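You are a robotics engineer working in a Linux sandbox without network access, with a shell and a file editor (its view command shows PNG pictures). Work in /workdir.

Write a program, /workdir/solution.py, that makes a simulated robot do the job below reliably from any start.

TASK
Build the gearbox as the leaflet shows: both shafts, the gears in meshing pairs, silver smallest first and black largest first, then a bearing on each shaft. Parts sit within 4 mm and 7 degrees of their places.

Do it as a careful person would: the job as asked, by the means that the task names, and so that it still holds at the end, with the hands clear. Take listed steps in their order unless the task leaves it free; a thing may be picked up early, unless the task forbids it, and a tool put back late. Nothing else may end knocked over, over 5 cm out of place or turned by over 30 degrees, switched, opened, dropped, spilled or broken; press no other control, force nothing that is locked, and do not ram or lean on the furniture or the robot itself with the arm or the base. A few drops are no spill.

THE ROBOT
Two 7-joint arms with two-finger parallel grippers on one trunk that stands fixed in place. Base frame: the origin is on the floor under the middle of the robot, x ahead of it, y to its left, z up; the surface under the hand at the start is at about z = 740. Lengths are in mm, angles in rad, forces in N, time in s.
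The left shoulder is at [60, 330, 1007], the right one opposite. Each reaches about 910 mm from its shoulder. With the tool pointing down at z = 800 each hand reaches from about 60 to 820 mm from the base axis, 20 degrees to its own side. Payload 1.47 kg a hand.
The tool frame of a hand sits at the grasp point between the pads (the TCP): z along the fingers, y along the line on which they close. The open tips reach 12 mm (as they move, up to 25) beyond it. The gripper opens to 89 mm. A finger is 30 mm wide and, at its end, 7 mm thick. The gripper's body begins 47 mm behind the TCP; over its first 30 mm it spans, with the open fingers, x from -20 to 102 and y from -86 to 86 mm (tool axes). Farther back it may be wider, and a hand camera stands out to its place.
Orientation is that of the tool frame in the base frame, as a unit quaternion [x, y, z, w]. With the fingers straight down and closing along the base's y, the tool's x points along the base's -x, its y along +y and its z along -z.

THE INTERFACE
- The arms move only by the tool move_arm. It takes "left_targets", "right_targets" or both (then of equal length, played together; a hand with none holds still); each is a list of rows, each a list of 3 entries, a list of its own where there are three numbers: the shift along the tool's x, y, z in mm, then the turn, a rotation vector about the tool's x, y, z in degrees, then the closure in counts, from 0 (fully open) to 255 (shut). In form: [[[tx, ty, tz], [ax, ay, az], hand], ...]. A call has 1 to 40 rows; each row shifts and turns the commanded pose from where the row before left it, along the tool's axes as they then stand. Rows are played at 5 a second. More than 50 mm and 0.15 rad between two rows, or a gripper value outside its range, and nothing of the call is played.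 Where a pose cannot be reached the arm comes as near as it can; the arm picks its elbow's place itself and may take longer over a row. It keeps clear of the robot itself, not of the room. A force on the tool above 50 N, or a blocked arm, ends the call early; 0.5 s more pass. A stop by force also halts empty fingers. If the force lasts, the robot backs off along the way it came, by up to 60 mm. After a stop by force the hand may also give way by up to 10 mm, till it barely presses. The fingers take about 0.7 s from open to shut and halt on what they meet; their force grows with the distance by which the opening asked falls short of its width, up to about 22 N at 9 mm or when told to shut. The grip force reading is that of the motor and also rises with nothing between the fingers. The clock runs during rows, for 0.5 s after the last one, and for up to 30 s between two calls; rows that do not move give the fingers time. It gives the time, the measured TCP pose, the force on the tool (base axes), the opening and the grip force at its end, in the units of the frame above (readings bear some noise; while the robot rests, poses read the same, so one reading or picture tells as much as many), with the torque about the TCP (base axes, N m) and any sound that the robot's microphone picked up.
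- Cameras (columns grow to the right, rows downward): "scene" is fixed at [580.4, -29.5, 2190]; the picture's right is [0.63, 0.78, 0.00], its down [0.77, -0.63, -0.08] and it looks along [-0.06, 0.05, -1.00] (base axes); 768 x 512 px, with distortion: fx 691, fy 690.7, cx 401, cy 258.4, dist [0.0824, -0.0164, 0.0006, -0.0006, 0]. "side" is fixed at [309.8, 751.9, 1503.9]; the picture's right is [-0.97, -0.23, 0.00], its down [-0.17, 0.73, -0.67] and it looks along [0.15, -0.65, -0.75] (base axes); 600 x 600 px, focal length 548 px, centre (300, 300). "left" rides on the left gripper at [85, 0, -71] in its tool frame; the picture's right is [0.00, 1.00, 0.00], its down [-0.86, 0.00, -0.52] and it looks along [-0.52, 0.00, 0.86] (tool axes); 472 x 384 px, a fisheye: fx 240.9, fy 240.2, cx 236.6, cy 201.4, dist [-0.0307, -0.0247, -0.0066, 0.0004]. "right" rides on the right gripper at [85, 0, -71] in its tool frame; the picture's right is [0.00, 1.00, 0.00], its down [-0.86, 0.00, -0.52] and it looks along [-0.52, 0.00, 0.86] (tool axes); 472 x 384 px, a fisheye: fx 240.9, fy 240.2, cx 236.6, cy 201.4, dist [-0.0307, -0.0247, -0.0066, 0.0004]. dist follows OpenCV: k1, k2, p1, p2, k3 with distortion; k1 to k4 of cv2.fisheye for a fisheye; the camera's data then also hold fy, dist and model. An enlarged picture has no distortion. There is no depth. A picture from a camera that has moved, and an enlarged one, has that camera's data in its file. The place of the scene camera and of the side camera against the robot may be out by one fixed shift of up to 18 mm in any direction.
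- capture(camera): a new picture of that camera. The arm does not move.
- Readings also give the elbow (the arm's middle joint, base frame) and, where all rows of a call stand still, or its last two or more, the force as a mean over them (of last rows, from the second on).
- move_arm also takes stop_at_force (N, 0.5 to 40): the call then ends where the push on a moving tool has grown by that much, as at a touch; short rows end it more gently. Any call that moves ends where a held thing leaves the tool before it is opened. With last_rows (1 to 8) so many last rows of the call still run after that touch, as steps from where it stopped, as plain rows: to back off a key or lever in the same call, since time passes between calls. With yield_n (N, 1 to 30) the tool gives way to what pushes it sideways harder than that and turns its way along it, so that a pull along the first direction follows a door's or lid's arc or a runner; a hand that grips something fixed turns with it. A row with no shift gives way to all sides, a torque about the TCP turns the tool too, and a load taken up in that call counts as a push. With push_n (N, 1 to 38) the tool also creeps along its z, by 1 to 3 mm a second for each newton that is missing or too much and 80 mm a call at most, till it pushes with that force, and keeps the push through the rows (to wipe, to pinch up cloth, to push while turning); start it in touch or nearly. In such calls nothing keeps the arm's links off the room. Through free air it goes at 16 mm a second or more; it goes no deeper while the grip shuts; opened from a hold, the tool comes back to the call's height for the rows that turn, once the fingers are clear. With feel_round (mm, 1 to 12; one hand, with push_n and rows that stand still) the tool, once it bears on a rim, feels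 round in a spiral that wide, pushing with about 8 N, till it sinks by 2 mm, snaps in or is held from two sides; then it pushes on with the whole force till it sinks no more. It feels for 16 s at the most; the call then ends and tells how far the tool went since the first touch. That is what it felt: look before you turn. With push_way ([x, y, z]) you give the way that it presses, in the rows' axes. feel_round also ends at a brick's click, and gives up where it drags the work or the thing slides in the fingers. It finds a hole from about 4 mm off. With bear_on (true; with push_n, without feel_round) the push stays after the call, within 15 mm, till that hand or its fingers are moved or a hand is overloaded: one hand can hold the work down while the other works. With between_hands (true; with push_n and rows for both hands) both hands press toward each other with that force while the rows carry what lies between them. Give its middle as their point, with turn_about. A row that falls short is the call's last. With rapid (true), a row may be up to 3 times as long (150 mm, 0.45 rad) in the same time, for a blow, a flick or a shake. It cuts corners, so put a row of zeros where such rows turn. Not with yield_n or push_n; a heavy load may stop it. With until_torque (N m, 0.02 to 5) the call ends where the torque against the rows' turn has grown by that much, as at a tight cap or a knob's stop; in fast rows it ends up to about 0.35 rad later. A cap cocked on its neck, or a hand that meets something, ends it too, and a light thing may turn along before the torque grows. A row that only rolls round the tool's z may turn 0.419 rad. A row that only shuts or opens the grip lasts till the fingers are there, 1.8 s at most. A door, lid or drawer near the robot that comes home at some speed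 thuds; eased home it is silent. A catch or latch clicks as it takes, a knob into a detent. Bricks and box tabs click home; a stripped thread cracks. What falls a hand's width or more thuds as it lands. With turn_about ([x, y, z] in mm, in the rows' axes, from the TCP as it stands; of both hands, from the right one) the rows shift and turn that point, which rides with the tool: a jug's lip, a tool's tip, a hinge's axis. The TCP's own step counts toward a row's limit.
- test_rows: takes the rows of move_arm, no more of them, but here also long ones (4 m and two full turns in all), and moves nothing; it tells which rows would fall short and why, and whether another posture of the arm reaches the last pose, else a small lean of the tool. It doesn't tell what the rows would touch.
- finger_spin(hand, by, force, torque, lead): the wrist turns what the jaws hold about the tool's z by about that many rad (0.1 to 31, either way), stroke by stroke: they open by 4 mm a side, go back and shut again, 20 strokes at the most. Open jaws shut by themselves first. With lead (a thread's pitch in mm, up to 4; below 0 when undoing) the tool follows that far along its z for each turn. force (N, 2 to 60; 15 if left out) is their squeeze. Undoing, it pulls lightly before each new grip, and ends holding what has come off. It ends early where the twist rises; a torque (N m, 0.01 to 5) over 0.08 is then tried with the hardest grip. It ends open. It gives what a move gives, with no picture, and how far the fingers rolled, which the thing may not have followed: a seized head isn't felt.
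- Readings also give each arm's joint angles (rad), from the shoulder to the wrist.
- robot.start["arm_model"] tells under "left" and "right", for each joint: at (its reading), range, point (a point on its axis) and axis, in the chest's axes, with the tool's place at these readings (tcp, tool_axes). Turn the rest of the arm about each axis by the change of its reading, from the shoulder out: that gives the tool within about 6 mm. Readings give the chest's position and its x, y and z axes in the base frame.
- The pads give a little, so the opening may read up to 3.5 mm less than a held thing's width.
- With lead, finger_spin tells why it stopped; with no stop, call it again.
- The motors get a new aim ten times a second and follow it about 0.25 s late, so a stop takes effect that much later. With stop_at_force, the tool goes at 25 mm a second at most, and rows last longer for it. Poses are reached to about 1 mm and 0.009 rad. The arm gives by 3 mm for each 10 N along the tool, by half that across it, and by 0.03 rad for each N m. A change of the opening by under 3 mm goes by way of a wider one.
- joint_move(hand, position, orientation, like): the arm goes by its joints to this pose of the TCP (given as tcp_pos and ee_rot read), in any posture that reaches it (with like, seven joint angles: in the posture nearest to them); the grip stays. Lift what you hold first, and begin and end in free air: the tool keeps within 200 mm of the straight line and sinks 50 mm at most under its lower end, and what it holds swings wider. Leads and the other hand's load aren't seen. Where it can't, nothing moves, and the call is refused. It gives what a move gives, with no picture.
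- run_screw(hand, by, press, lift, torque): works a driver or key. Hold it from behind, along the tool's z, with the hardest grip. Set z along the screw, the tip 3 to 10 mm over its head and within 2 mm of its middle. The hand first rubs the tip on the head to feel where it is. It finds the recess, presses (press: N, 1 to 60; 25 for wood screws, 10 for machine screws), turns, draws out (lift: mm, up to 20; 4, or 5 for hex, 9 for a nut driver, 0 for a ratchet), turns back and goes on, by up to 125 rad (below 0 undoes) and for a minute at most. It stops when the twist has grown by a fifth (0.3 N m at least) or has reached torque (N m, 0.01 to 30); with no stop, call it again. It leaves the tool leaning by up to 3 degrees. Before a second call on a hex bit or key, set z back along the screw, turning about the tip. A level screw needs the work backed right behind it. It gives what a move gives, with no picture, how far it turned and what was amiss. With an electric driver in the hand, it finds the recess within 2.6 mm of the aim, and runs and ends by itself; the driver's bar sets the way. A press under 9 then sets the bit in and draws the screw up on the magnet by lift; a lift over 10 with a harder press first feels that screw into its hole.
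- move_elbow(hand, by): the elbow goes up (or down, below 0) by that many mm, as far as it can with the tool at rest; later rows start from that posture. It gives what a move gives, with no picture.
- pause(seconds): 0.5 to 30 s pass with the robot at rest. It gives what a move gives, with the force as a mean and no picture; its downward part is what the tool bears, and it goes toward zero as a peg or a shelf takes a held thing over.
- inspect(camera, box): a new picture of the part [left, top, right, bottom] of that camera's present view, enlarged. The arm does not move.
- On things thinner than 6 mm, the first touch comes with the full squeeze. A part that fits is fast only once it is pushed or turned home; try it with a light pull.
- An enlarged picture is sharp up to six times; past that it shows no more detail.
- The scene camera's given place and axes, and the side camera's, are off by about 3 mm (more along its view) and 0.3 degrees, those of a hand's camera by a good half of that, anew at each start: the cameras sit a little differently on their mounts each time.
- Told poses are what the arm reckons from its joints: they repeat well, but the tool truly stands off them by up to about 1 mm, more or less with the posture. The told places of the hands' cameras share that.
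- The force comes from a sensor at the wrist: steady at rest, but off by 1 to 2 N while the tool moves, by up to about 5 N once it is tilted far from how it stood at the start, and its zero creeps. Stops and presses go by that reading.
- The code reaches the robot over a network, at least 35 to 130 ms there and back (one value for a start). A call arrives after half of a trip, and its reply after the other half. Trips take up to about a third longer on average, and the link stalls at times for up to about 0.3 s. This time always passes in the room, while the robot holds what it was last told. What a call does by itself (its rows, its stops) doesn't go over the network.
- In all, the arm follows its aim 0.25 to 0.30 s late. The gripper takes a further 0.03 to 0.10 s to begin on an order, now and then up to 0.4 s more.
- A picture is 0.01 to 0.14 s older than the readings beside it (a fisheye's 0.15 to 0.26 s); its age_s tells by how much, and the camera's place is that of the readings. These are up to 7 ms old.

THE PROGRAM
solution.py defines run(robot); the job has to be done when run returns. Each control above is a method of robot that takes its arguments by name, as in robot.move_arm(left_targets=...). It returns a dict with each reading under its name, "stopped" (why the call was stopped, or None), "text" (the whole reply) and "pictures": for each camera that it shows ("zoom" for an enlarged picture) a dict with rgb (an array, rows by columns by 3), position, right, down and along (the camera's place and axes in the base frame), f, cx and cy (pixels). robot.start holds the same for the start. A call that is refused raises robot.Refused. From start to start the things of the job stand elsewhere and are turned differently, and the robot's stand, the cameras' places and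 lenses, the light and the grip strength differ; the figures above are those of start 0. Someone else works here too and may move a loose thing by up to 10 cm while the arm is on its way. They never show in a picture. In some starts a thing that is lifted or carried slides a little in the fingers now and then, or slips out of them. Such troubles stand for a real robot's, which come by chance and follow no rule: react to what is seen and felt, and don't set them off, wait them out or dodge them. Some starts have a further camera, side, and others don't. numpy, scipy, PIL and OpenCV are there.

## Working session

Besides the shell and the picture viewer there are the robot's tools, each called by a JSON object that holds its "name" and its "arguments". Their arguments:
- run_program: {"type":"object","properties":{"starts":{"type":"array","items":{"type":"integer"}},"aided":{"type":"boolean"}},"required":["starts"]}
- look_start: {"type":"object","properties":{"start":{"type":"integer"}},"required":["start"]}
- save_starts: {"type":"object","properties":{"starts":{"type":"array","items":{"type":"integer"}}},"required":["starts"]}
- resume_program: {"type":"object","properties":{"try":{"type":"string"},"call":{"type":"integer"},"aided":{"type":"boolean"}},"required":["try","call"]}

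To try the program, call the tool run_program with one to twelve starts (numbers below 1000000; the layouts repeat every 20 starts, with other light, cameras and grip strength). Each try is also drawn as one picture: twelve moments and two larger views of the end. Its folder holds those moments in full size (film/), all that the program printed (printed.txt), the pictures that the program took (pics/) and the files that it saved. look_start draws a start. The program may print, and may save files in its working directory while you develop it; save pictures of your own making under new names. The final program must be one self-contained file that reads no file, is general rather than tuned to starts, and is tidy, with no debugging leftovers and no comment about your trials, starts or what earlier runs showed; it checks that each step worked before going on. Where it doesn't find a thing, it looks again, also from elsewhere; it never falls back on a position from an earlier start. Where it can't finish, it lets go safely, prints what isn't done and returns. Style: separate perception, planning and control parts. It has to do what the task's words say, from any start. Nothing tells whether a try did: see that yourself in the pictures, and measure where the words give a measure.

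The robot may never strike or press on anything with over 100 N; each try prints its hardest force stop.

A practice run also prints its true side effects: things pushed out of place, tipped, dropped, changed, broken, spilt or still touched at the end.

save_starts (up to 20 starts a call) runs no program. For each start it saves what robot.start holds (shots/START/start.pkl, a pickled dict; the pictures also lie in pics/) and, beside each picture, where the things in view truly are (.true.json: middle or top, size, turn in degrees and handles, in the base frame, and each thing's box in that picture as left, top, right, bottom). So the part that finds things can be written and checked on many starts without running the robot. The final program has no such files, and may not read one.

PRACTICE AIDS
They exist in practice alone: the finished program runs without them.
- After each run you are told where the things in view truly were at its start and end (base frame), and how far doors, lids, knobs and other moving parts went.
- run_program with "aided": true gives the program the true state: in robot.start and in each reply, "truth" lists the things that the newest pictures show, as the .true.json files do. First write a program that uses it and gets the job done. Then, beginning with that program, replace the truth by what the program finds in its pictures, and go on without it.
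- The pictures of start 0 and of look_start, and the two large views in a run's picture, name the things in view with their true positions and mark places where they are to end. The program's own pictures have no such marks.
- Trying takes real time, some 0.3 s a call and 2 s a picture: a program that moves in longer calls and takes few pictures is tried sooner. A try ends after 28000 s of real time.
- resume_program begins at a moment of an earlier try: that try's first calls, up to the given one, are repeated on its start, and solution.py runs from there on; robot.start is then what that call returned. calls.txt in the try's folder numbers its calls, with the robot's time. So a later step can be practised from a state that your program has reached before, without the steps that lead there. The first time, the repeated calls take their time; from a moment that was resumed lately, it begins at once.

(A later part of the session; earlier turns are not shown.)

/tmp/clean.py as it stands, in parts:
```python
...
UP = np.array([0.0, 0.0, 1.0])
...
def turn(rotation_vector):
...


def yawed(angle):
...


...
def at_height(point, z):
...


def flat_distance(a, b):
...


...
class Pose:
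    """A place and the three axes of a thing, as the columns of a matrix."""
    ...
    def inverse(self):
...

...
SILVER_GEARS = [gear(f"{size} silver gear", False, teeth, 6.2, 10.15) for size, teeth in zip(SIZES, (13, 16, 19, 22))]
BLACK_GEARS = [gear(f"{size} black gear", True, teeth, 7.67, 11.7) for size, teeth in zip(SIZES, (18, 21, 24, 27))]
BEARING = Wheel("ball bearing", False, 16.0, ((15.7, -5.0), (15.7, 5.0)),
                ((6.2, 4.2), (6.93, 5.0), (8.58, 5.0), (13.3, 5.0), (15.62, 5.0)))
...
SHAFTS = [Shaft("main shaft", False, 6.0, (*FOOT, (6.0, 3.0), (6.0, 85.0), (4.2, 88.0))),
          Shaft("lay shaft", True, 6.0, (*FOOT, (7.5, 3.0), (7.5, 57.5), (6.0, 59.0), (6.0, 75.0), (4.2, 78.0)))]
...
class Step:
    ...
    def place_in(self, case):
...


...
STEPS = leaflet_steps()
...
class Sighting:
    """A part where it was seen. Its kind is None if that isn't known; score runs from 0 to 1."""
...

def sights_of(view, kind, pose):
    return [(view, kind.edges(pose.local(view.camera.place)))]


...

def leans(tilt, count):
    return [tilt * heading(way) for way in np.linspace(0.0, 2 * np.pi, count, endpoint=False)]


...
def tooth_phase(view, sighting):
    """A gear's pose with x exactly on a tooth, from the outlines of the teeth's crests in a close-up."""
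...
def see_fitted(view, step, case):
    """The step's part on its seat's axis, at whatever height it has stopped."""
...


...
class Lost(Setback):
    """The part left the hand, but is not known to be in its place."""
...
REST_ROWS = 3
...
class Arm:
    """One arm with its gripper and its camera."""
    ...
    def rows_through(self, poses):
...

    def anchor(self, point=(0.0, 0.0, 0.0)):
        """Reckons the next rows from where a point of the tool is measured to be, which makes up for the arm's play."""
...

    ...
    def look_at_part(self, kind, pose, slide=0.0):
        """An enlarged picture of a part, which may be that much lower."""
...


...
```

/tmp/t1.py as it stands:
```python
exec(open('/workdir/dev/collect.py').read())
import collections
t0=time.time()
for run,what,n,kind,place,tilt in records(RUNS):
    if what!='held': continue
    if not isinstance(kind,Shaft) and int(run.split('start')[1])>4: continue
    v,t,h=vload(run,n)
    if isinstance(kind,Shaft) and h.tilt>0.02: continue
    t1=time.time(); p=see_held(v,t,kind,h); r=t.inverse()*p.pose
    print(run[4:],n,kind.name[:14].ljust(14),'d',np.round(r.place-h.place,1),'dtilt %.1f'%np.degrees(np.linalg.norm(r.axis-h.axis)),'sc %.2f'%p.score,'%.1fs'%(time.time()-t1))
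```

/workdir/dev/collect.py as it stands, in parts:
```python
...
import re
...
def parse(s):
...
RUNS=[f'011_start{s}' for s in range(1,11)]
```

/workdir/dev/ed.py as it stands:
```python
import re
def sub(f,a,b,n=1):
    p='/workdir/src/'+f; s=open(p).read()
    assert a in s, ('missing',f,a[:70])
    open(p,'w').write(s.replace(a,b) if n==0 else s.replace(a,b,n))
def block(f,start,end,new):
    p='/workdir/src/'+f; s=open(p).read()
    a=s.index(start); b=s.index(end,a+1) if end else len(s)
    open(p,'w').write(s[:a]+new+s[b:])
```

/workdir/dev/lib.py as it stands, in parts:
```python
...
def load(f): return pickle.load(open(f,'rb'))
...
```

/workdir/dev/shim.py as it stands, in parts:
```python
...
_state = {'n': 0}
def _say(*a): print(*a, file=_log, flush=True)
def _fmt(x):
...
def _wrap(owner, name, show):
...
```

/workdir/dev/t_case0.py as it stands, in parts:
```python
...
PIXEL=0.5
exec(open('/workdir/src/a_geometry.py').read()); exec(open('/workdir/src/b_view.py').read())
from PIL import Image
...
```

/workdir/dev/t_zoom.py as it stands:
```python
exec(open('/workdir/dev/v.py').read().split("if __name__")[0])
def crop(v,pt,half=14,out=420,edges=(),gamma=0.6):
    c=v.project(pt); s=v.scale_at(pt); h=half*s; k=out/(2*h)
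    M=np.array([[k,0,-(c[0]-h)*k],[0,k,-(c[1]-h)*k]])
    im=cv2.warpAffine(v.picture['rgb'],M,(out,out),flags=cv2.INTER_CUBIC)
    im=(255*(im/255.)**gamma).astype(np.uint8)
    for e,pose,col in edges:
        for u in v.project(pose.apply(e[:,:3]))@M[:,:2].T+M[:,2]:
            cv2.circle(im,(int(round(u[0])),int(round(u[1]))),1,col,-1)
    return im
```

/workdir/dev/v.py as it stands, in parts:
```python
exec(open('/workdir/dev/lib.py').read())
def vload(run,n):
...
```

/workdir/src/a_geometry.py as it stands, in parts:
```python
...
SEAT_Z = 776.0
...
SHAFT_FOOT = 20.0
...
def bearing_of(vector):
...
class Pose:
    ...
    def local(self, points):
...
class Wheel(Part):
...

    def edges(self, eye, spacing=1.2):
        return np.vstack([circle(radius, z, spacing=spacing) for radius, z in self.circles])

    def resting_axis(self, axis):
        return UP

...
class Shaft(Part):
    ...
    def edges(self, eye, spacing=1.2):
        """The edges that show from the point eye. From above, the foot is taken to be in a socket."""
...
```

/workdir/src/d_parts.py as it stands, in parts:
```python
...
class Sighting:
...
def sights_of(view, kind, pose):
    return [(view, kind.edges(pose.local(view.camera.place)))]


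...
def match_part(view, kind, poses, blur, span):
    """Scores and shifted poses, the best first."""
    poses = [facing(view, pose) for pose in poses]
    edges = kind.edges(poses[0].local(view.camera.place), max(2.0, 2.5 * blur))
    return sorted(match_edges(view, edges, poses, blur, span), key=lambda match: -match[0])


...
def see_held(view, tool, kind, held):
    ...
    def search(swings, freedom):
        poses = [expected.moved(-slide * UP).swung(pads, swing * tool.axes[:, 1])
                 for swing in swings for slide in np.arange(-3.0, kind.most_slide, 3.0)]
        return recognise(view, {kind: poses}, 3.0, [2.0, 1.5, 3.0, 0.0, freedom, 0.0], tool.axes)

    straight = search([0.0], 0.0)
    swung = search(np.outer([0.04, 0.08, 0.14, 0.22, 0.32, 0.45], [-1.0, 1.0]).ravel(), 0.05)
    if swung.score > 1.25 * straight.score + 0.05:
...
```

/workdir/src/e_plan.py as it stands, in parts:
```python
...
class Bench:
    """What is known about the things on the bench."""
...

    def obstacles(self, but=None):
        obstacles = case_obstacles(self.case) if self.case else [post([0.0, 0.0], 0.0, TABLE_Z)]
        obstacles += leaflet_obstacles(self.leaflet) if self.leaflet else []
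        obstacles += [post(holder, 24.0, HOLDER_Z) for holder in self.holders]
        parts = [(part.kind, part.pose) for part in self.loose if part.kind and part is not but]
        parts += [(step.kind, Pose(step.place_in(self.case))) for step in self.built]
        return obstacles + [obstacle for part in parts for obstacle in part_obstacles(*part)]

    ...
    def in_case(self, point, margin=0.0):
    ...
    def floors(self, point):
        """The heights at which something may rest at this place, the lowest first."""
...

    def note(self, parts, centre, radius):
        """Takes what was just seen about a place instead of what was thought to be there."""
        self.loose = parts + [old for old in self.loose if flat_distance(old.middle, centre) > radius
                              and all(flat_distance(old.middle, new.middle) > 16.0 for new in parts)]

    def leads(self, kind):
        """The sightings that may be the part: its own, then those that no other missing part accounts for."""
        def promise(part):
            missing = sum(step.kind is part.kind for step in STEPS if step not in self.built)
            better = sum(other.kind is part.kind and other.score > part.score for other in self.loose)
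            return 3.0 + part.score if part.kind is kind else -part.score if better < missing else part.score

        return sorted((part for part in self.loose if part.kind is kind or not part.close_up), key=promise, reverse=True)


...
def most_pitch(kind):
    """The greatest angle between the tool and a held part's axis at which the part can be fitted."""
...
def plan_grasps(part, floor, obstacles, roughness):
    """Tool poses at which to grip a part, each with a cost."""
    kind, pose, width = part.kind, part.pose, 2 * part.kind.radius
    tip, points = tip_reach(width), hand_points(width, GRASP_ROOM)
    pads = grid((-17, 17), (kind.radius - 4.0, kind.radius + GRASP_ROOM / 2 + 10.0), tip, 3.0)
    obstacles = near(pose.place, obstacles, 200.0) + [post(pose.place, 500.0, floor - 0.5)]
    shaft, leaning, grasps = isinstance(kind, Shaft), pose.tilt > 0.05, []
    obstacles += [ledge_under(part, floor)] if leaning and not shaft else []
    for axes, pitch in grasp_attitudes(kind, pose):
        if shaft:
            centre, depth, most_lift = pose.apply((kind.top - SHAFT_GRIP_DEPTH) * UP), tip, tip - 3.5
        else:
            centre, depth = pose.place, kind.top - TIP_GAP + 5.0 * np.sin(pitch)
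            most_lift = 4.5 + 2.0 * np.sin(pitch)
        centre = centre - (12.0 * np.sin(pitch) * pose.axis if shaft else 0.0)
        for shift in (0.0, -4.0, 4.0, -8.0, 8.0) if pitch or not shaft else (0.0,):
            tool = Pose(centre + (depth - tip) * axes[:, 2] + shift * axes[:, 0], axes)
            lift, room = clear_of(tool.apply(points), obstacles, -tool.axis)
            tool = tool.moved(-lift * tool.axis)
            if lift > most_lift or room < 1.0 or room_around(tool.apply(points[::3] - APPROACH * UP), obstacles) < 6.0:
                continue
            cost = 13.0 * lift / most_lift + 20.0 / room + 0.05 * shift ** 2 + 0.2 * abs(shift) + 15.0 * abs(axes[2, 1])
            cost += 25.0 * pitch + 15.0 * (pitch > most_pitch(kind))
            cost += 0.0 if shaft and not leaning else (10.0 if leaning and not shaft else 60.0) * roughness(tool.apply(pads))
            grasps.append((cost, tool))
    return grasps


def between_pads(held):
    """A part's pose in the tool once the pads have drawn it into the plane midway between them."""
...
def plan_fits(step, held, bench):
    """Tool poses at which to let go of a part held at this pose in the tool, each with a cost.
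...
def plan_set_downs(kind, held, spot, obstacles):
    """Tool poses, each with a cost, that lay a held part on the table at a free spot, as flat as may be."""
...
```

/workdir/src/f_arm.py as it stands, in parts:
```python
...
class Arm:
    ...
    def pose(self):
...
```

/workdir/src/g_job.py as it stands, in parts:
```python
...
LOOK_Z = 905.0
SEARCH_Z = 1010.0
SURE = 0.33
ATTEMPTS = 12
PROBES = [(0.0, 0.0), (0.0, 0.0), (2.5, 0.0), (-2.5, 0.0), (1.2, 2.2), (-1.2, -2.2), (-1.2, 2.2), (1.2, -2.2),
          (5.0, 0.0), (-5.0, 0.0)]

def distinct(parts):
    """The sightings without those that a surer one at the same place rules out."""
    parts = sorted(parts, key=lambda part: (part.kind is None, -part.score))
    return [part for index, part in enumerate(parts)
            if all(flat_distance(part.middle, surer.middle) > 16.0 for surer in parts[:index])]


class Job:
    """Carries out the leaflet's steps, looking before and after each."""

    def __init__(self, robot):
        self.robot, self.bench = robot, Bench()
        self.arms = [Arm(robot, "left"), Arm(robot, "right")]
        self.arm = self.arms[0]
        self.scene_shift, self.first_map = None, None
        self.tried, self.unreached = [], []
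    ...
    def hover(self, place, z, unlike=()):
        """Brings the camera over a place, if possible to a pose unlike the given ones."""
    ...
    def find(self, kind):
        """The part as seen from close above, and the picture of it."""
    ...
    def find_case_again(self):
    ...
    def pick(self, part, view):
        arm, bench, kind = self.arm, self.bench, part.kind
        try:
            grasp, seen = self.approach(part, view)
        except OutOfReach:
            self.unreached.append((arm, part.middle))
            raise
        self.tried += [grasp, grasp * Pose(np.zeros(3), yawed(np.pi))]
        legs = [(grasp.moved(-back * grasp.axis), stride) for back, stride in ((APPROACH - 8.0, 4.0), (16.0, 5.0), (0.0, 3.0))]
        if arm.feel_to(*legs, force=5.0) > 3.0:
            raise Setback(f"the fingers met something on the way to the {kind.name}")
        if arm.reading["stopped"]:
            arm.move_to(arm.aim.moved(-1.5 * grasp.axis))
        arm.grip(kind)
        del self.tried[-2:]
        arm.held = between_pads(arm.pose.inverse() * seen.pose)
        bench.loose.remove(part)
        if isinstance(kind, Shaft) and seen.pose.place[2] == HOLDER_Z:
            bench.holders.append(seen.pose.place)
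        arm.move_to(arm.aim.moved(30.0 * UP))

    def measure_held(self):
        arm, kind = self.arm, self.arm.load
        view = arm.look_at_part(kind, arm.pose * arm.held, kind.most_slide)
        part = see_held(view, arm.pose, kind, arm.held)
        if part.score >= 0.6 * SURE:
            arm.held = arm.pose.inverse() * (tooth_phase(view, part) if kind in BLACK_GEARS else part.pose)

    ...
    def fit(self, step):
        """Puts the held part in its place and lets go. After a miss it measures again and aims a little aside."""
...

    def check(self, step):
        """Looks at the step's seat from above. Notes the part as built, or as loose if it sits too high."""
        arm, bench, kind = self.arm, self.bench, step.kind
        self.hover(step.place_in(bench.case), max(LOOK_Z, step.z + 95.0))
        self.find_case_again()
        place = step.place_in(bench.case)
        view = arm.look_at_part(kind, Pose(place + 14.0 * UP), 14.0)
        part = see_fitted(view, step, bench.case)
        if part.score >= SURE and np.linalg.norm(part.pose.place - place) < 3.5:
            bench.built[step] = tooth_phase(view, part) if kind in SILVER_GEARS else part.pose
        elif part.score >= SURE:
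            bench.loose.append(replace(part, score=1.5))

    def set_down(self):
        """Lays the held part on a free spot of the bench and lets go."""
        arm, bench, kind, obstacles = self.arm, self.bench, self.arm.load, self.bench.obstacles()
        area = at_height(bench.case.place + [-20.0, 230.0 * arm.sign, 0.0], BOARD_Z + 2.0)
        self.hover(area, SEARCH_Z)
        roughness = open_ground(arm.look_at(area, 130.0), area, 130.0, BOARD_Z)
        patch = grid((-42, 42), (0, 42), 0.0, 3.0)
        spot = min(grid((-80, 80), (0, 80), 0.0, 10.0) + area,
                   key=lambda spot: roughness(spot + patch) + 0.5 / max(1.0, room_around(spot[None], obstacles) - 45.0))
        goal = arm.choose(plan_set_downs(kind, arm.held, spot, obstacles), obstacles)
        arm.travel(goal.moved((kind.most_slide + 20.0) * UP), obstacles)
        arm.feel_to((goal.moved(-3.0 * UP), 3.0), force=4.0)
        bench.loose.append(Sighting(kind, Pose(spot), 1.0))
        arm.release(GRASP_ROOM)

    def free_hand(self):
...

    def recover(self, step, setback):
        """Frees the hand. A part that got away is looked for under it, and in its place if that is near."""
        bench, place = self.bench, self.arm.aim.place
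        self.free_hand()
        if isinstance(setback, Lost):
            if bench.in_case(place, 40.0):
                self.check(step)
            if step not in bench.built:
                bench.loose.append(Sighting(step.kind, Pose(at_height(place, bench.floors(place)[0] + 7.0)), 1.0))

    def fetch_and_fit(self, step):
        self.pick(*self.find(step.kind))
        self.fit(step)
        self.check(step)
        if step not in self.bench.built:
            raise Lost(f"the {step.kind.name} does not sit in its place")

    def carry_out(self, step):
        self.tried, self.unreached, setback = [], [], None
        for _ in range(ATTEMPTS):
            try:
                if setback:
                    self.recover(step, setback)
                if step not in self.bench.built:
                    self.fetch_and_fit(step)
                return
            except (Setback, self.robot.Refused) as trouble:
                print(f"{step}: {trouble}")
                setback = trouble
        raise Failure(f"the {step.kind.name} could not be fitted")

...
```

View /tmp/m.png

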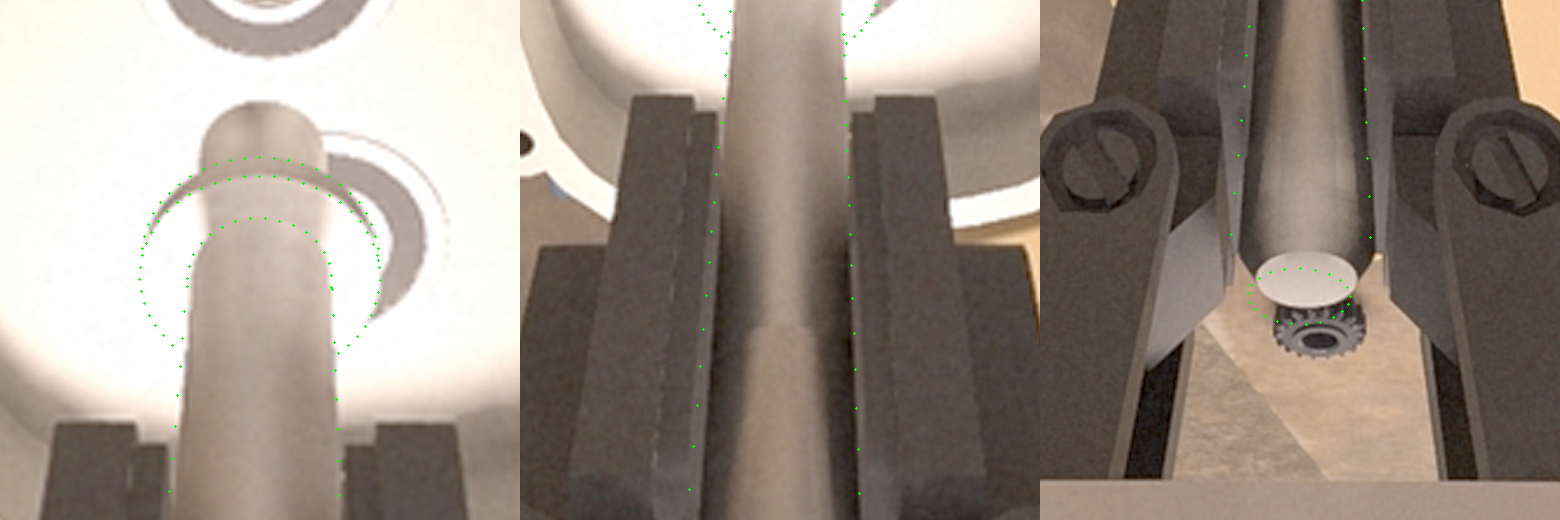

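```bash
cd /workdir; python3 - <<'E'
import sys; sys.path.insert(0,'/workdir/dev')
from ed import *
f='a_geometry.py'
sub(f,'''    def edges(self, eye, spacing=1.2):
        return np.vstack''','''    def edges(self, pose, eye, spacing=1.2):
        return np.vstack''')
sub(f,'''    def edges(self, eye, spacing=1.2):
        """The edges that show from the point eye. From above, the foot is taken to be in a socket."""
        near, distance = bearing_of(eye), np.hypot(eye[0], eye[1])
        outline = [corner for corner in self.outline if corner[1] >= 0.0 or eye[2] < distance]
''','''    def edges(self, pose, eye, spacing=1.2):
        """The edges that show from the point eye. Where the shaft stands low, its foot is in a socket."""
        eye, socketed = pose.local(eye), pose.tilt < 0.3 and pose.place[2] < SEAT_Z + SHAFT_FOOT / 2
        near, distance = bearing_of(eye), np.hypot(eye[0], eye[1])
        outline = [corner for corner in self.outline if corner[1] >= 0.0 or not socketed]
''')
f='d_parts.py'
sub(f,'kind.edges(pose.local(view.camera.place)))]','kind.edges(pose, view.camera.place))]')
sub(f,'kind.edges(poses[0].local(view.camera.place), max','kind.edges(poses[0], view.camera.place, max')
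sub(f,'''[2.0, 1.5, 3.0, 0.0, freedom, 0.0], tool.axes)

    straight = search([0.0], 0.0)
    swung = search(np.outer([0.04, 0.08,''','''[2.0, 1.5, 3.0, 0.005, freedom, 0.0], tool.axes)

    straight = search([0.0, -0.02, 0.02], 0.01) if isinstance(kind, Shaft) else search([0.0], 0.0)
    swung = search(np.outer([0.05, 0.09,''')
E
sed -i 's/if not isinstance(kind,Shaft) and int(run.split(.start.)\[1\])>4: continue/if not isinstance(kind,Shaft): continue/' /tmp/t1.py
sed -i "s/'sc %.2f'%p.score/'foot',np.round(r.apply(kind.ends[0])-h.apply(kind.ends[0]),1),'sc %.2f'%p.score/" /tmp/t1.py; python3 /tmp/t1.py
```

```text
start1 7 main shaft     d [ 0.   0.6 -0. ] dtilt 0.2 foot [ 0.   0.5 -0. ] sc 0.53 0.4s
start1 17 lay shaft      d [-0.2  0.6  0.3] dtilt 0.1 foot [-0.3  0.6  0.3] sc 0.47 0.5s
start2 7 main shaft     d [-0.2  0.2 -0.3] dtilt 0.1 foot [-0.2  0.2 -0.3] sc 0.38 0.3s
start2 15 lay shaft      d [ 0.   0.5 -0.1] dtilt 0.1 foot [ 0.1  0.5 -0.1] sc 0.46 0.5s
start3 7 main shaft     d [0.1 0.6 0.1] dtilt 0.2 foot [0.1 0.7 0.1] sc 0.52 0.4s
start3 15 lay shaft      d [-0.1 -0.2  0.4] dtilt 0.1 foot [-0.1 -0.2  0.4] sc 0.45 0.5s
start4 17 main shaft     d [0.2 0.6 1.1] dtilt 0.2 foot [0.1 0.5 1.1] sc 0.60 0.3s
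start4 22 lay shaft      d [-0.8 -0.5  0.8] dtilt 0.1 foot [-0.8 -0.5  0.8] sc 0.39 0.4s
start5 7 main shaft     d [0.1 0.5 0.7] dtilt 0.1 foot [0.1 0.5 0.7] sc 0.52 0.3s
start5 9 main shaft     d [ 0.2 -0.3 -0.3] dtilt 0.0 foot [ 0.2 -0.3 -0.3] sc 0.52 0.3s
start5 17 lay shaft      d [-0.3  0.  -0.3] dtilt 0.3 foot [-0.3 -0.  -0.3] sc 0.44 0.4s
start5 19 lay shaft      d [ 0.5 -0.   0.4] dtilt 0.2 foot [ 0.6 -0.1  0.4] sc 0.47 0.4s
start5 21 lay shaft      d [10.8  0.1 -2.9] dtilt 20.7 foot [17.9  0.1 -4.2] sc 0.43 0.4s
start6 15 main shaft     d [0.1 0.  1. ] dtilt 0.1 foot [0.1 0.  1. ] sc 0.47 0.3s
start6 20 lay shaft      d [-0.3  1.3  1. ] dtilt 1.0 foot [0.  1.3 1. ] sc 0.45 0.4s
start7 15 main shaft     d [-0.1  0.2  1.4] dtilt 1.0 foot [0.3 0.2 1.4] sc 0.44 0.3s
start7 20 lay shaft      d [-0.2  0.6  0.4] dtilt 0.1 foot [-0.2  0.6  0.4] sc 0.37 0.4s
start8 7 main shaft     d [-0.1  0.8  2.1] dtilt 0.2 foot [-0.1  0.7  2.1] sc 0.42 0.3s
start9 7 main shaft     d [0.1 0.4 1. ] dtilt 1.0 foot [0.4 0.4 1. ] sc 0.50 0.3s
start9 9 main shaft     d [0.8 0.2 0.8] dtilt 1.3 foot [1.3 0.2 0.8] sc 0.44 0.3s
start9 18 lay shaft      d [ 0.1 -0.3 30.5] dtilt 0.1 foot [ 0.  -0.2 30.5] sc 0.32 0.4s
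start10 7 main shaft     d [-0.2  1.   0.2] dtilt 0.2 foot [-0.3  0.9  0.2] sc 0.43 0.4s
start10 9 main shaft     d [ 0.4 -0.4  0.6] dtilt 0.2 foot [ 0.4 -0.5  0.6] sc 0.38 0.3s
start10 17 lay shaft      d [-0.5  0.4 -0.5] dtilt 0.2 foot [-0.6  0.4 -0.5] sc 0.42 0.5s
```

```bash
cd /workdir; cat > /tmp/t4.py <<'E'
exec(open('/workdir/dev/collect.py').read())
T={i:[] for i in range(12)}; F={i:[] for i in range(14)}
for d in RUNS:
    L=open(f'/workdir/runs/{d}/log.txt').read().split('\n'); k=0
    for i,l in enumerate(L):
        m=re.match(r'  look_at v(\d+)',l)
        if m: last=int(m[1])
        if l.startswith('  find_case_again'): p=parse(l[18:]); case=Pose(p[1],yawed(np.radians(p[3])))
        if 'check OK' in l:
            v,t,h=vload(d,last)
            s=see_fitted(v,STEPS[k],case); T[k].append('%.2f/%.1f'%(s.score,s.pose.place[2]-STEPS[k].z))
            if k<10:
                s=see_fitted(v,STEPS[k+2],case); F[k+2].append('%.2f/%.0f'%(s.score,s.pose.place[2]-STEPS[k+2].z))
            k+=1
for k in range(12): print(STEPS[k],'\n  T',*T[k],'\n  F',*F[k])
E
python3 /tmp/t4.py
```

```text
main shaft on the main seat 
  T 0.70/-0.4 0.64/-1.2 0.76/-0.6 0.66/-0.7 0.65/-0.4 0.72/-0.2 0.68/-0.5 0.72/-0.4 0.72/-0.6 
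  F
lay shaft on the lay seat 
  T 0.53/-0.2 0.57/-0.4 0.57/-0.5 0.41/-1.0 0.48/0.4 0.53/-0.4 
  F
smallest silver gear on the main seat 
  T 0.40/-0.2 0.34/-0.5 0.42/0.0 0.39/0.2 0.41/0.3 0.39/0.3 
  F 0.17/50 0.18/85 0.19/49 0.11/45 0.13/46 0.12/45 0.12/45 0.19/43 0.13/42
largest black gear on the lay seat 
  T 0.50/-0.3 0.35/0.4 0.51/-0.1 0.50/-1.1 0.38/0.1 0.36/0.0 
  F 0.03/49 0.07/44 0.06/46 0.04/47 0.03/53 0.05/43
small silver gear on the main seat 
  T 0.38/0.4 0.40/2.0 0.45/0.8 0.41/0.2 0.43/0.2 0.40/0.4 
  F 0.11/31 0.12/30 0.10/-1 0.10/34 0.07/35 0.04/37
large black gear on the lay seat 
  T 0.49/0.1 0.55/-0.1 0.54/0.3 0.49/-1.0 0.52/0.1 0.47/0.1 
  F 0.13/-0 0.12/-1 0.11/-1 0.11/-1 0.10/-0 0.10/-1
large silver gear on the main seat 
  T 0.55/0.4 0.50/0.5 0.53/0.2 0.54/-0.5 0.55/0.9 0.54/0.2 
  F 0.10/2 0.07/37 0.06/34 0.06/26 0.07/33 0.05/35
small black gear on the lay seat 
  T 0.53/0.2 0.59/-0.8 0.51/-0.2 0.54/-0.1 0.49/0.2 0.55/0.4 
  F 0.14/-0 0.12/5 0.07/2 0.14/0 0.11/5 0.10/5
largest silver gear on the main seat 
  T 0.55/0.2 0.53/0.8 0.58/0.4 0.56/-0.9 0.58/0.4 0.57/0.3 
  F 0.07/32 0.06/25 0.07/32 0.04/29 0.06/23 0.05/22
smallest black gear on the lay seat 
  T 0.51/0.5 0.48/-0.3 0.48/0.6 0.55/0.2 
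  F 0.15/5 0.15/-0 0.19/2 0.13/5 0.14/5 0.11/0
ball bearing on the main seat 
  T 0.73/0.2 0.68/-0.7 0.72/1.0 0.73/0.3 
  F 0.00/2 0.00/-0 0.00/2 0.00/3 0.00/2 0.00/1
ball bearing on the lay seat 
  T 0.79/0.3 0.79/1.7 
  F 0.00/0 0.00/0 0.00/9 0.00/0
```

```bash
cd /workdir; python3 - <<'E'
import sys; sys.path.insert(0,'/workdir/dev')
from ed import *
f='e_plan.py'
sub(f,'''    def obstacles(self, but=None):
''','''    def obstacles(self, but=None):
        """All that is in the way, but for the part that is to be gripped."""
''')
sub(f,'''        parts = [(part.kind, part.pose) for part in self.loose if part.kind and part is not but]
''','''        parts = [(part.kind, part.pose) for part in self.loose if part.kind and not (but and part.coincides(but))]
''')
block(f,'    def note(','    def leads(','''    def note(self, parts, centre, radius):
        """Takes what was just seen about a place instead of what was thought to be there."""
        self.loose = parts + [old for old in self.loose
                              if flat_distance(old.middle, centre) > radius and not any(map(old.coincides, parts))]

''')
sub('d_parts.py','''

def sights_of(''','''
    def coincides(self, other):
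        return flat_distance(self.middle, other.middle) < 16.0


def sights_of(''')
sub('d_parts.py','''def leans(''','''def distinct(sightings):
    """The sightings without those that a surer one at the same place rules out."""
    ranked = sorted(sightings, key=lambda sighting: (sighting.kind is None, -sighting.score))
    return [sighting for index, sighting in enumerate(ranked) if not any(map(sighting.coincides, ranked[:index]))]


def leans(''')
f='g_job.py'
block(f,'def distinct(','class Job:','')
sub(f,'SURE = 0.33\n','SURE = 0.33\nLIKELY = 0.26\n')
sub(f,'part.score >= 0.6 * SURE','part.score >= LIKELY')
sub(f,'''        bench.loose.remove(part)
''','''        bench.note([], part.middle, 10.0)
''')
block(f,'    def check(','    def set_down(','''    def check(self, step):
        """Looks at the step's seat from above. Notes the part as built, or as loose if it sits too high."""
        arm, bench, kind = self.arm, self.bench, step.kind
        self.hover(step.place_in(bench.case), max(LOOK_Z, step.z + 95.0), self.tried)
        self.find_case_again()
        place = step.place_in(bench.case)
        view = arm.look_at_part(kind, Pose(place + 14.0 * UP), 14.0)
        part = see_fitted(view, step, bench.case)
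        if part.score >= LIKELY and np.linalg.norm(part.pose.place - place) < 3.5:
            bench.built[step] = tooth_phase(view, part) if kind in SILVER_GEARS else part.pose
            bench.note([], place, 10.0)
            return True
        if part.score >= LIKELY:
            bench.note([replace(part, score=1.5)], place, 10.0)
        self.tried.append(arm.aim)
        return False

''')
block(f,'    def recover(','    def carry_out(','''    def recover(self, step, setback):
        """Frees the hand. A part that got away is looked for in its place, if that is near, and then under the hand."""
        bench, place = self.bench, self.arm.aim.place
        self.free_hand()
        if isinstance(setback, Lost) and not (bench.in_case(place, 40.0) and self.check(step)):
            bench.loose.append(Sighting(step.kind, Pose(at_height(place, bench.floors(place)[0] + 7.0)), 1.0))

    def fetch_and_fit(self, step):
        part, view = self.find(step.kind)
        if np.linalg.norm(part.pose.place - step.place_in(self.bench.case)) < 7.0 and self.check(step):
            return
        self.pick(part, view)
        self.fit(step)
        if not self.check(step):
            raise Lost(f"the {step.kind.name} does not sit in its place")

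''')
E
cat > dev/hook.py <<'E'


# ---- practice drops ----
import random as _rnd
_play = Arm.play
_plan = {'at': None}
DROP = dict(shaft=0.6, wheel=0.35)
def _truth(r, a, *x):
    return None
_pick = Job.pick
def _pick2(j, part, view):
    p = DROP['shaft' if isinstance(part.kind, Shaft) else 'wheel']
    _plan['at'] = _rnd.choice(['lift'] + ['travel'] * 6 + ['descent']) if _rnd.random() < p else None
    return _pick(j, part, view)
Job.pick = _pick2
def _play2(a, poses, **k):
    if a.load and _plan['at']:
        phase = 'descent' if k else 'lift' if len(poses) <= 1 + REST_ROWS and poses[-1].place[2] < 900 else 'travel'
        if phase == _plan['at']:
            _plan['at'] = None
            n = min(_rnd.randrange(max(1, len(poses) - (0 if k else REST_ROWS))), 36)
            part = (poses + [poses[-1]] * 3)[:n + 3]
            rows = a.rows_through(part)
            for row in rows[a.side + '_targets'][n:]: row[2] = int((89.6 - a.opening - 14) / 0.353)
            name = a.load.name
            a.reading = a.robot.move_arm(**rows); a.aim = part[-1]
            if a.reading['stopped']: a.anchor()
            _say('  DROP', name, phase, 'row', n, 'of', len(poses), _fmt(part[n + 1]))
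            return _play(a, [a.aim])
    return _play(a, poses, **k)
Arm.play = _play2
_init = Job.__init__
def _init2(j, robot):
    _init(j, robot)
    for name in ('inspect',):
        f = getattr(robot, name)
        def g(f=f, **k):
            r = f(**k); _state['truth'] = r.get('truth'); return r
        setattr(robot, name, g)
Job.__init__ = _init2
def _show(kind):
    return [(t['centre'], t.get('tilt'), t.get('yaw')) for t in _state.get('truth') or [] if t['name'] == kind.name]
_wrap(Job, 'examine', lambda r, j, l, k: 'TRUTH %s' % _show(k))
E
cat > dev/build.sh <<'E'
#!/bin/bash
cd /workdir
cat src/[a-z]_*.py > /tmp/clean.py
if [ "$1" = clean ]; then cp /tmp/clean.py solution.py; elif [ "$1" = drop ]; then cat /tmp/clean.py dev/shim.py dev/hook.py > solution.py; else cat /tmp/clean.py dev/shim.py > solution.py; fi
python3 -c "import ast;ast.parse(open('/workdir/solution.py').read())" && wc -l solution.py
E
dev/build.sh; python3 -m pyflakes /tmp/clean.py 2>&1 | head; cat > /tmp/t5.py <<'E'
exec(open('/workdir/dev/lib.py').read())
b=Bench(case=Pose(np.array([450.,0,776]),yawed(1.5)),leaflet=Pose(np.array([650.,90,740])))
for kind,pose in ((SILVER_GEARS[0],Pose(np.array([400.,300,747]))),(BLACK_GEARS[3],Pose(np.array([400.,300,752]),turn([0.3,0,0]))),(SHAFTS[0],Pose(np.array([400.,300,771]))),(SHAFTS[1],Pose(np.array([400.,300,750]),turn([0,1.617,0]))),(BEARING,Pose(np.array([400.,300,756]),turn([0,1.5,0])))):
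    t=time.time(); g=plan_grasps(Sighting(kind,pose,1),740,b.obstacles(),lambda p:0.0); g.sort(key=lambda x:x[0])
    print(kind.name,len(g),'%.1fs'%(time.time()-t))
    for c,p in g[:3]:
        h=p.inverse()*pose; print('   %.1f'%c,p.place,'tilt %.0f'%np.degrees(p.tilt),'held',h.place,h.axis)
    step=[s for s in STEPS if s.kind is kind][0]
    b.built={s:Pose(np.zeros(3)) for s in STEPS[:STEPS.index(step)]}
    for c,p in g[:2]:
        h=between_pads(p.inverse()*pose)
        t=time.time(); f=sorted(plan_fits(step,h,b),key=lambda x:x[0]); print('  fits',len(f),[('%.1f'%c,p.place,round(np.degrees(p.tilt))) for c,p in f[:2]],'%.1fs'%(time.time()-t))
    t=time.time(); f=sorted(plan_set_downs(kind,h,np.array([430.,230,751]),b.obstacles()),key=lambda x:x[0]); print('  downs',len(f),[('%.1f'%c,p.place,round(np.degrees(p.tilt))) for c,p in f[:2]],'%.1fs'%(time.time()-t))
    b.built={}
E
python3 /tmp/t5.py
```

```text
1773 solution.py
python3.13: No module named pyflakes
smallest silver gear 338 0.1s
   0.4 [400.   300.   767.03] tilt 0 held [ 0.    0.   20.03] [ 0.  0. -1.]
   0.4 [400.   300.   767.03] tilt 0 held [ 0.    0.   20.03] [ 0.  0. -1.]
   0.4 [400.   300.   767.03] tilt 0 held [ 0.    0.   20.03] [ 0.  0. -1.]
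  fits 16 [('9.0', array([450.,   0., 819.]), 0), ('9.0', array([450.,   0., 819.]), 0)] 0.1s
  fits 16 [('9.0', array([450.,   0., 819.]), 0), ('9.0', array([450.,   0., 819.]), 0)] 0.1s
  downs 162 [('0.4', array([430.  , 230.  , 767.03]), 0), ('0.4', array([430.  , 230.  , 767.03]), 0)] 0.2s
largest black gear 374 0.2s
   2.1 [400.   295.1  767.83] tilt 17 held [-0.    0.   16.57] [ 0.  0. -1.]
   2.1 [400.   295.1  767.83] tilt 17 held [ 0.    0.   16.57] [-0.  0. -1.]
   3.6 [400.   295.03 768.05] tilt 17 held [ 0.    0.   16.81] [-0.  0. -1.]
  fits 14 [('6.1', array([452.83,  39.9 , 809.  ]), 0), ('9.1', array([452.83,  39.9 , 809.  ]), 0)] 0.0s
  fits 14 [('6.2', array([452.83,  39.9 , 809.  ]), 0), ('7.7', array([452.83,  39.9 , 809.  ]), 0)] 0.1s
  downs 162 [('0.4', array([430.  , 230.  , 763.57]), 0), ('0.4', array([430.  , 230.  , 763.57]), 0)] 0.2s
main shaft 1116 0.1s
   0.4 [400. 300. 827.] tilt 0 held [ 0.  0. 56.] [ 0.  0. -1.]
   0.4 [400. 300. 827.] tilt 0 held [ 0.  0. 56.] [ 0.  0. -1.]
   0.4 [400. 300. 827.] tilt 0 held [ 0.  0. 56.] [ 0.  0. -1.]
  fits 36 [('-2.6', array([450. ,   0. , 832.3]), 0), ('-2.6', array([450. ,   0. , 832.3]), 0)] 0.1s
  fits 36 [('-2.6', array([450. ,   0. , 832.3]), 0), ('-2.6', array([450. ,   0. , 832.3]), 0)] 0.1s
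  downs 162 [('19.8', array([414.22, 230.  , 796.39]), 46), ('19.8', array([445.78, 230.  , 796.39]), 46)] 0.2s
lay shaft 22 0.1s
   45.9 [438.26 300.   770.87] tilt 28 held [-23.68   0.    36.59] [ 0.9   0.   -0.44]
   45.9 [438.26 300.   770.87] tilt 28 held [23.68  0.   36.59] [-0.9  -0.   -0.44]
   63.7 [435.44 300.   769.68] tilt 14 held [-29.55   0.    27.75] [ 0.98  0.   -0.2 ]
  fits 17 [('1.5', array([430.27,  41.5 , 813.56]), 64), ('1.8', array([430.89,  45.39, 813.56]), 64)] 0.1s
  fits 16 [('0.1', array([454.43,  62.46, 813.56]), 64), ('0.4', array([458.32,  61.84, 813.56]), 64)] 0.1s
  downs 162 [('3.4', array([437.1 , 230.  , 774.47]), 23), ('3.4', array([436.67, 232.43, 774.47]), 23)] 0.2s
ball bearing 86 0.0s
   37.3 [410.62 300.   771.89] tilt 46 held [-4.    0.   18.68] [-0.64 -0.   -0.76]
   37.7 [414.02 300.   769.61] tilt 46 held [ 0.    0.   19.54] [-0.64 -0.   -0.76]
   40.2 [407.83 300.   774.76] tilt 46 held [-8.    0.   18.68] [-0.64 -0.   -0.76]
  fits 0 [] 0.1s
  fits 0 [] 0.1s
  downs 162 [('11.3', array([422.39, 230.  , 770.28]), 23), ('11.3', array([422.85, 227.4 , 770.28]), 23)] 0.3s
```

```bash
cd /workdir; python3 - <<'E'
import sys; sys.path.insert(0,'/workdir/dev')
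from ed import *
f='e_plan.py'
sub(f,'tip, tip - 3.5','tip, tip - 2.5')
sub(f,'(0.0, -4.0, 4.0, -8.0, 8.0)','(0.0, -4.5, 4.5, -9.5, 9.5)')
sub(f,'''            cost += 25.0 * pitch + 15.0 * (pitch > most_pitch(kind))
''','''            cost += 25.0 * pitch if pitch < most_pitch(kind) else 45.0 + 5.0 * tool.tilt
''')
E
python3 /tmp/t5.py | tail -14; dev/build.sh
```

```text
lay shaft 48 0.1s
   39.4 [445.72 300.   769.9 ] tilt 46 held [17.72  0.   46.6 ] [-0.73 -0.   -0.68]
   46.5 [436.56 300.   770.87] tilt 28 held [-22.18   0.    35.78] [ 0.9   0.   -0.44]
   46.5 [436.56 300.   770.87] tilt 28 held [22.18  0.   35.78] [-0.9  -0.   -0.44]
  fits 19 [('-1.1', array([454.38,  61.83, 821.05]), 47), ('-1.0', array([450.55,  61.77, 821.05]), 47)] 0.1s
  fits 17 [('2.4', array([430.35,  41.49, 813.07]), 64), ('2.7', array([430.96,  45.37, 813.07]), 64)] 0.1s
  downs 162 [('3.4', array([424.6, 230. , 774.3]), 23), ('3.4', array([424.92, 228.15, 774.3 ]), 23)] 0.2s
ball bearing 98 0.0s
   49.4 [400.  300.  774.9] tilt 0 held [ 0.   0.  18.9] [ 1.    0.   -0.07]
   49.4 [400.  300.  774.9] tilt 0 held [ 0.   0.  18.9] [-1.   -0.   -0.07]
   51.2 [404.31 300.   772.89] tilt 14 held [ 0.    0.   17.44] [ 0.95  0.   -0.32]
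  fits 0 [] 0.1s
  fits 0 [] 0.1s
  downs 162 [('21.4', array([419.33, 230.  , 771.01]), 34), ('21.4', array([419.97, 226.35, 771.01]), 34)] 0.3s
1773 solution.py
```

{"name": "run_program", "arguments": {"starts": [22,27], "aided": true}}

```text
start 22: the program ran to its end; ended at 568 s after 374 calls; force stops 0; side effects: none; picture: runs/013_start22/film.png
truly, at the start (base frame, mm): crankcase half middle [391.0, -1.0, 768.0], turned 99.0 degrees; main shaft middle [528.0, 287.0, 805.0], turned -90.0 degrees; smallest silver gear middle [310.0, 339.0, 751.0], turned 148.0 degrees; small silver gear middle [415.0, 176.0, 756.0], turned 86.0 degrees; large silver gear middle [311.0, 236.0, 756.0], turned -161.0 degrees; largest silver gear middle [486.0, 391.0, 747.0], turned 30.0 degrees; ball bearing middle [625.0, 370.0, 745.0], turned 130.0 degrees; lay shaft middle [540.0, -292.0, 800.0], turned -89.0 degrees; largest black gear middle [370.0, -427.0, 747.0], turned -155.0 degrees; large black gear middle [475.0, -286.0, 756.0], turned 117.0 degrees; small black gear middle [476.0, -395.0, 747.0], turned -103.0 degrees; smallest black gear middle [312.0, -238.0, 752.0], turned 22.0 degrees; ball bearing middle [529.0, 35.0, 745.0], turned 61.0 degrees; main shaft board middle [440.0, 245.0, 755.0], turned -90.0 degrees; pebble middle [562.0, 397.0, 742.0], turned -40.0 degrees; lay shaft board middle [452.0, -251.0, 755.0], turned -89.0 degrees
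truly, at the end (base frame, mm): crankcase half middle [391.0, -1.0, 768.0], turned 99.0 degrees; main shaft middle [388.0, 21.0, 810.0], turned 114.0 degrees; smallest silver gear middle [388.0, 21.0, 786.0], turned 150.0 degrees; small silver gear middle [388.0, 21.0, 800.0], turned -92.0 degrees; large silver gear middle [388.0, 21.0, 814.0], turned 116.0 degrees; largest silver gear middle [388.0, 21.0, 828.0], turned 25.0 degrees; ball bearing middle [382.0, 61.0, 840.0], turned 96.0 degrees; lay shaft middle [382.0, 61.0, 805.0], turned 98.0 degrees; largest black gear middle [382.0, 60.0, 786.0], turned -46.0 degrees; large black gear middle [382.0, 61.0, 800.0], turned -141.0 degrees; small black gear middle [382.0, 61.0, 814.0], turned -72.0 degrees; smallest black gear middle [382.0, 61.0, 828.0], turned 119.0 degrees; ball bearing middle [388.0, 21.0, 840.0], turned -142.0 degrees; fallen leaf middle [305.0, 492.0, 742.0], turned -125.0 degrees; fallen leaf middle [370.0, 580.0, 742.0], turned 153.0 degrees
truly, parts that move: choke knob slides from 0 (shut) to 13 (open) mm: 0 at the start, 0 to 0 on the way, 0 at the end
largest black gear on the lay seat: the fingers closed to 0 mm, not on the largest black gear
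large black gear on the lay seat: the fingers met something on the way to the large black gear
The gearbox is built.

start 27: the program ran to its end; ended at 507 s after 344 calls; force stops 0; side effects: none; picture: runs/013_start27/film.png
truly, at the start (base frame, mm): crankcase half middle [397.0, -54.0, 768.0], turned 20.0 degrees; main shaft middle [478.0, 237.0, 805.0], turned -90.0 degrees; smallest silver gear middle [243.0, 153.0, 747.0], turned -83.0 degrees; small silver gear middle [281.0, 355.0, 747.0], turned -167.0 degrees; large silver gear middle [380.0, 286.0, 754.0], turned -50.0 degrees; largest silver gear middle [411.0, 370.0, 747.0], turned -43.0 degrees; ball bearing middle [519.0, 157.0, 754.0], turned -141.0 degrees; lay shaft middle [478.0, -357.0, 800.0], turned -90.0 degrees; largest black gear middle [390.0, -300.0, 756.0], turned 113.0 degrees; large black gear middle [272.0, -255.0, 756.0], turned -22.0 degrees; small black gear middle [400.0, -436.0, 747.0], turned 93.0 degrees; smallest black gear middle [323.0, -427.0, 747.0], turned -5.0 degrees; ball bearing middle [529.0, -202.0, 745.0], turned -111.0 degrees; lay shaft board middle [390.0, -315.0, 755.0], turned -90.0 degrees; gearbox leaflet middle [669.0, 44.0, 873.0], turned -91.0 degrees; main shaft board middle [390.0, 195.0, 755.0], turned -90.0 degrees
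truly, at the end (base frame, mm): crankcase half middle [397.0, -54.0, 768.0], turned 20.0 degrees; main shaft middle [418.0, -46.0, 810.0], turned 107.0 degrees; smallest silver gear middle [418.0, -46.0, 786.0], turned 128.0 degrees; small silver gear middle [418.0, -46.0, 800.0], turned 87.0 degrees; large silver gear middle [418.0, -46.0, 814.0], turned -112.0 degrees; largest silver gear middle [418.0, -47.0, 828.0], turned -117.0 degrees; ball bearing middle [418.0, -46.0, 840.0], turned 164.0 degrees; lay shaft middle [456.0, -32.0, 805.0], turned -70.0 degrees; largest black gear middle [456.0, -32.0, 786.0], turned 115.0 degrees; large black gear middle [455.0, -32.0, 800.0], turned -32.0 degrees; small black gear middle [456.0, -33.0, 814.0], turned 37.0 degrees; smallest black gear middle [456.0, -32.0, 828.0], turned 98.0 degrees; ball bearing middle [456.0, -32.0, 840.0], turned 17.0 degrees; fallen leaf middle [320.0, 530.0, 742.0], turned 153.0 degrees; fallen leaf middle [255.0, 442.0, 742.0], turned -125.0 degrees
The gearbox is built.
```

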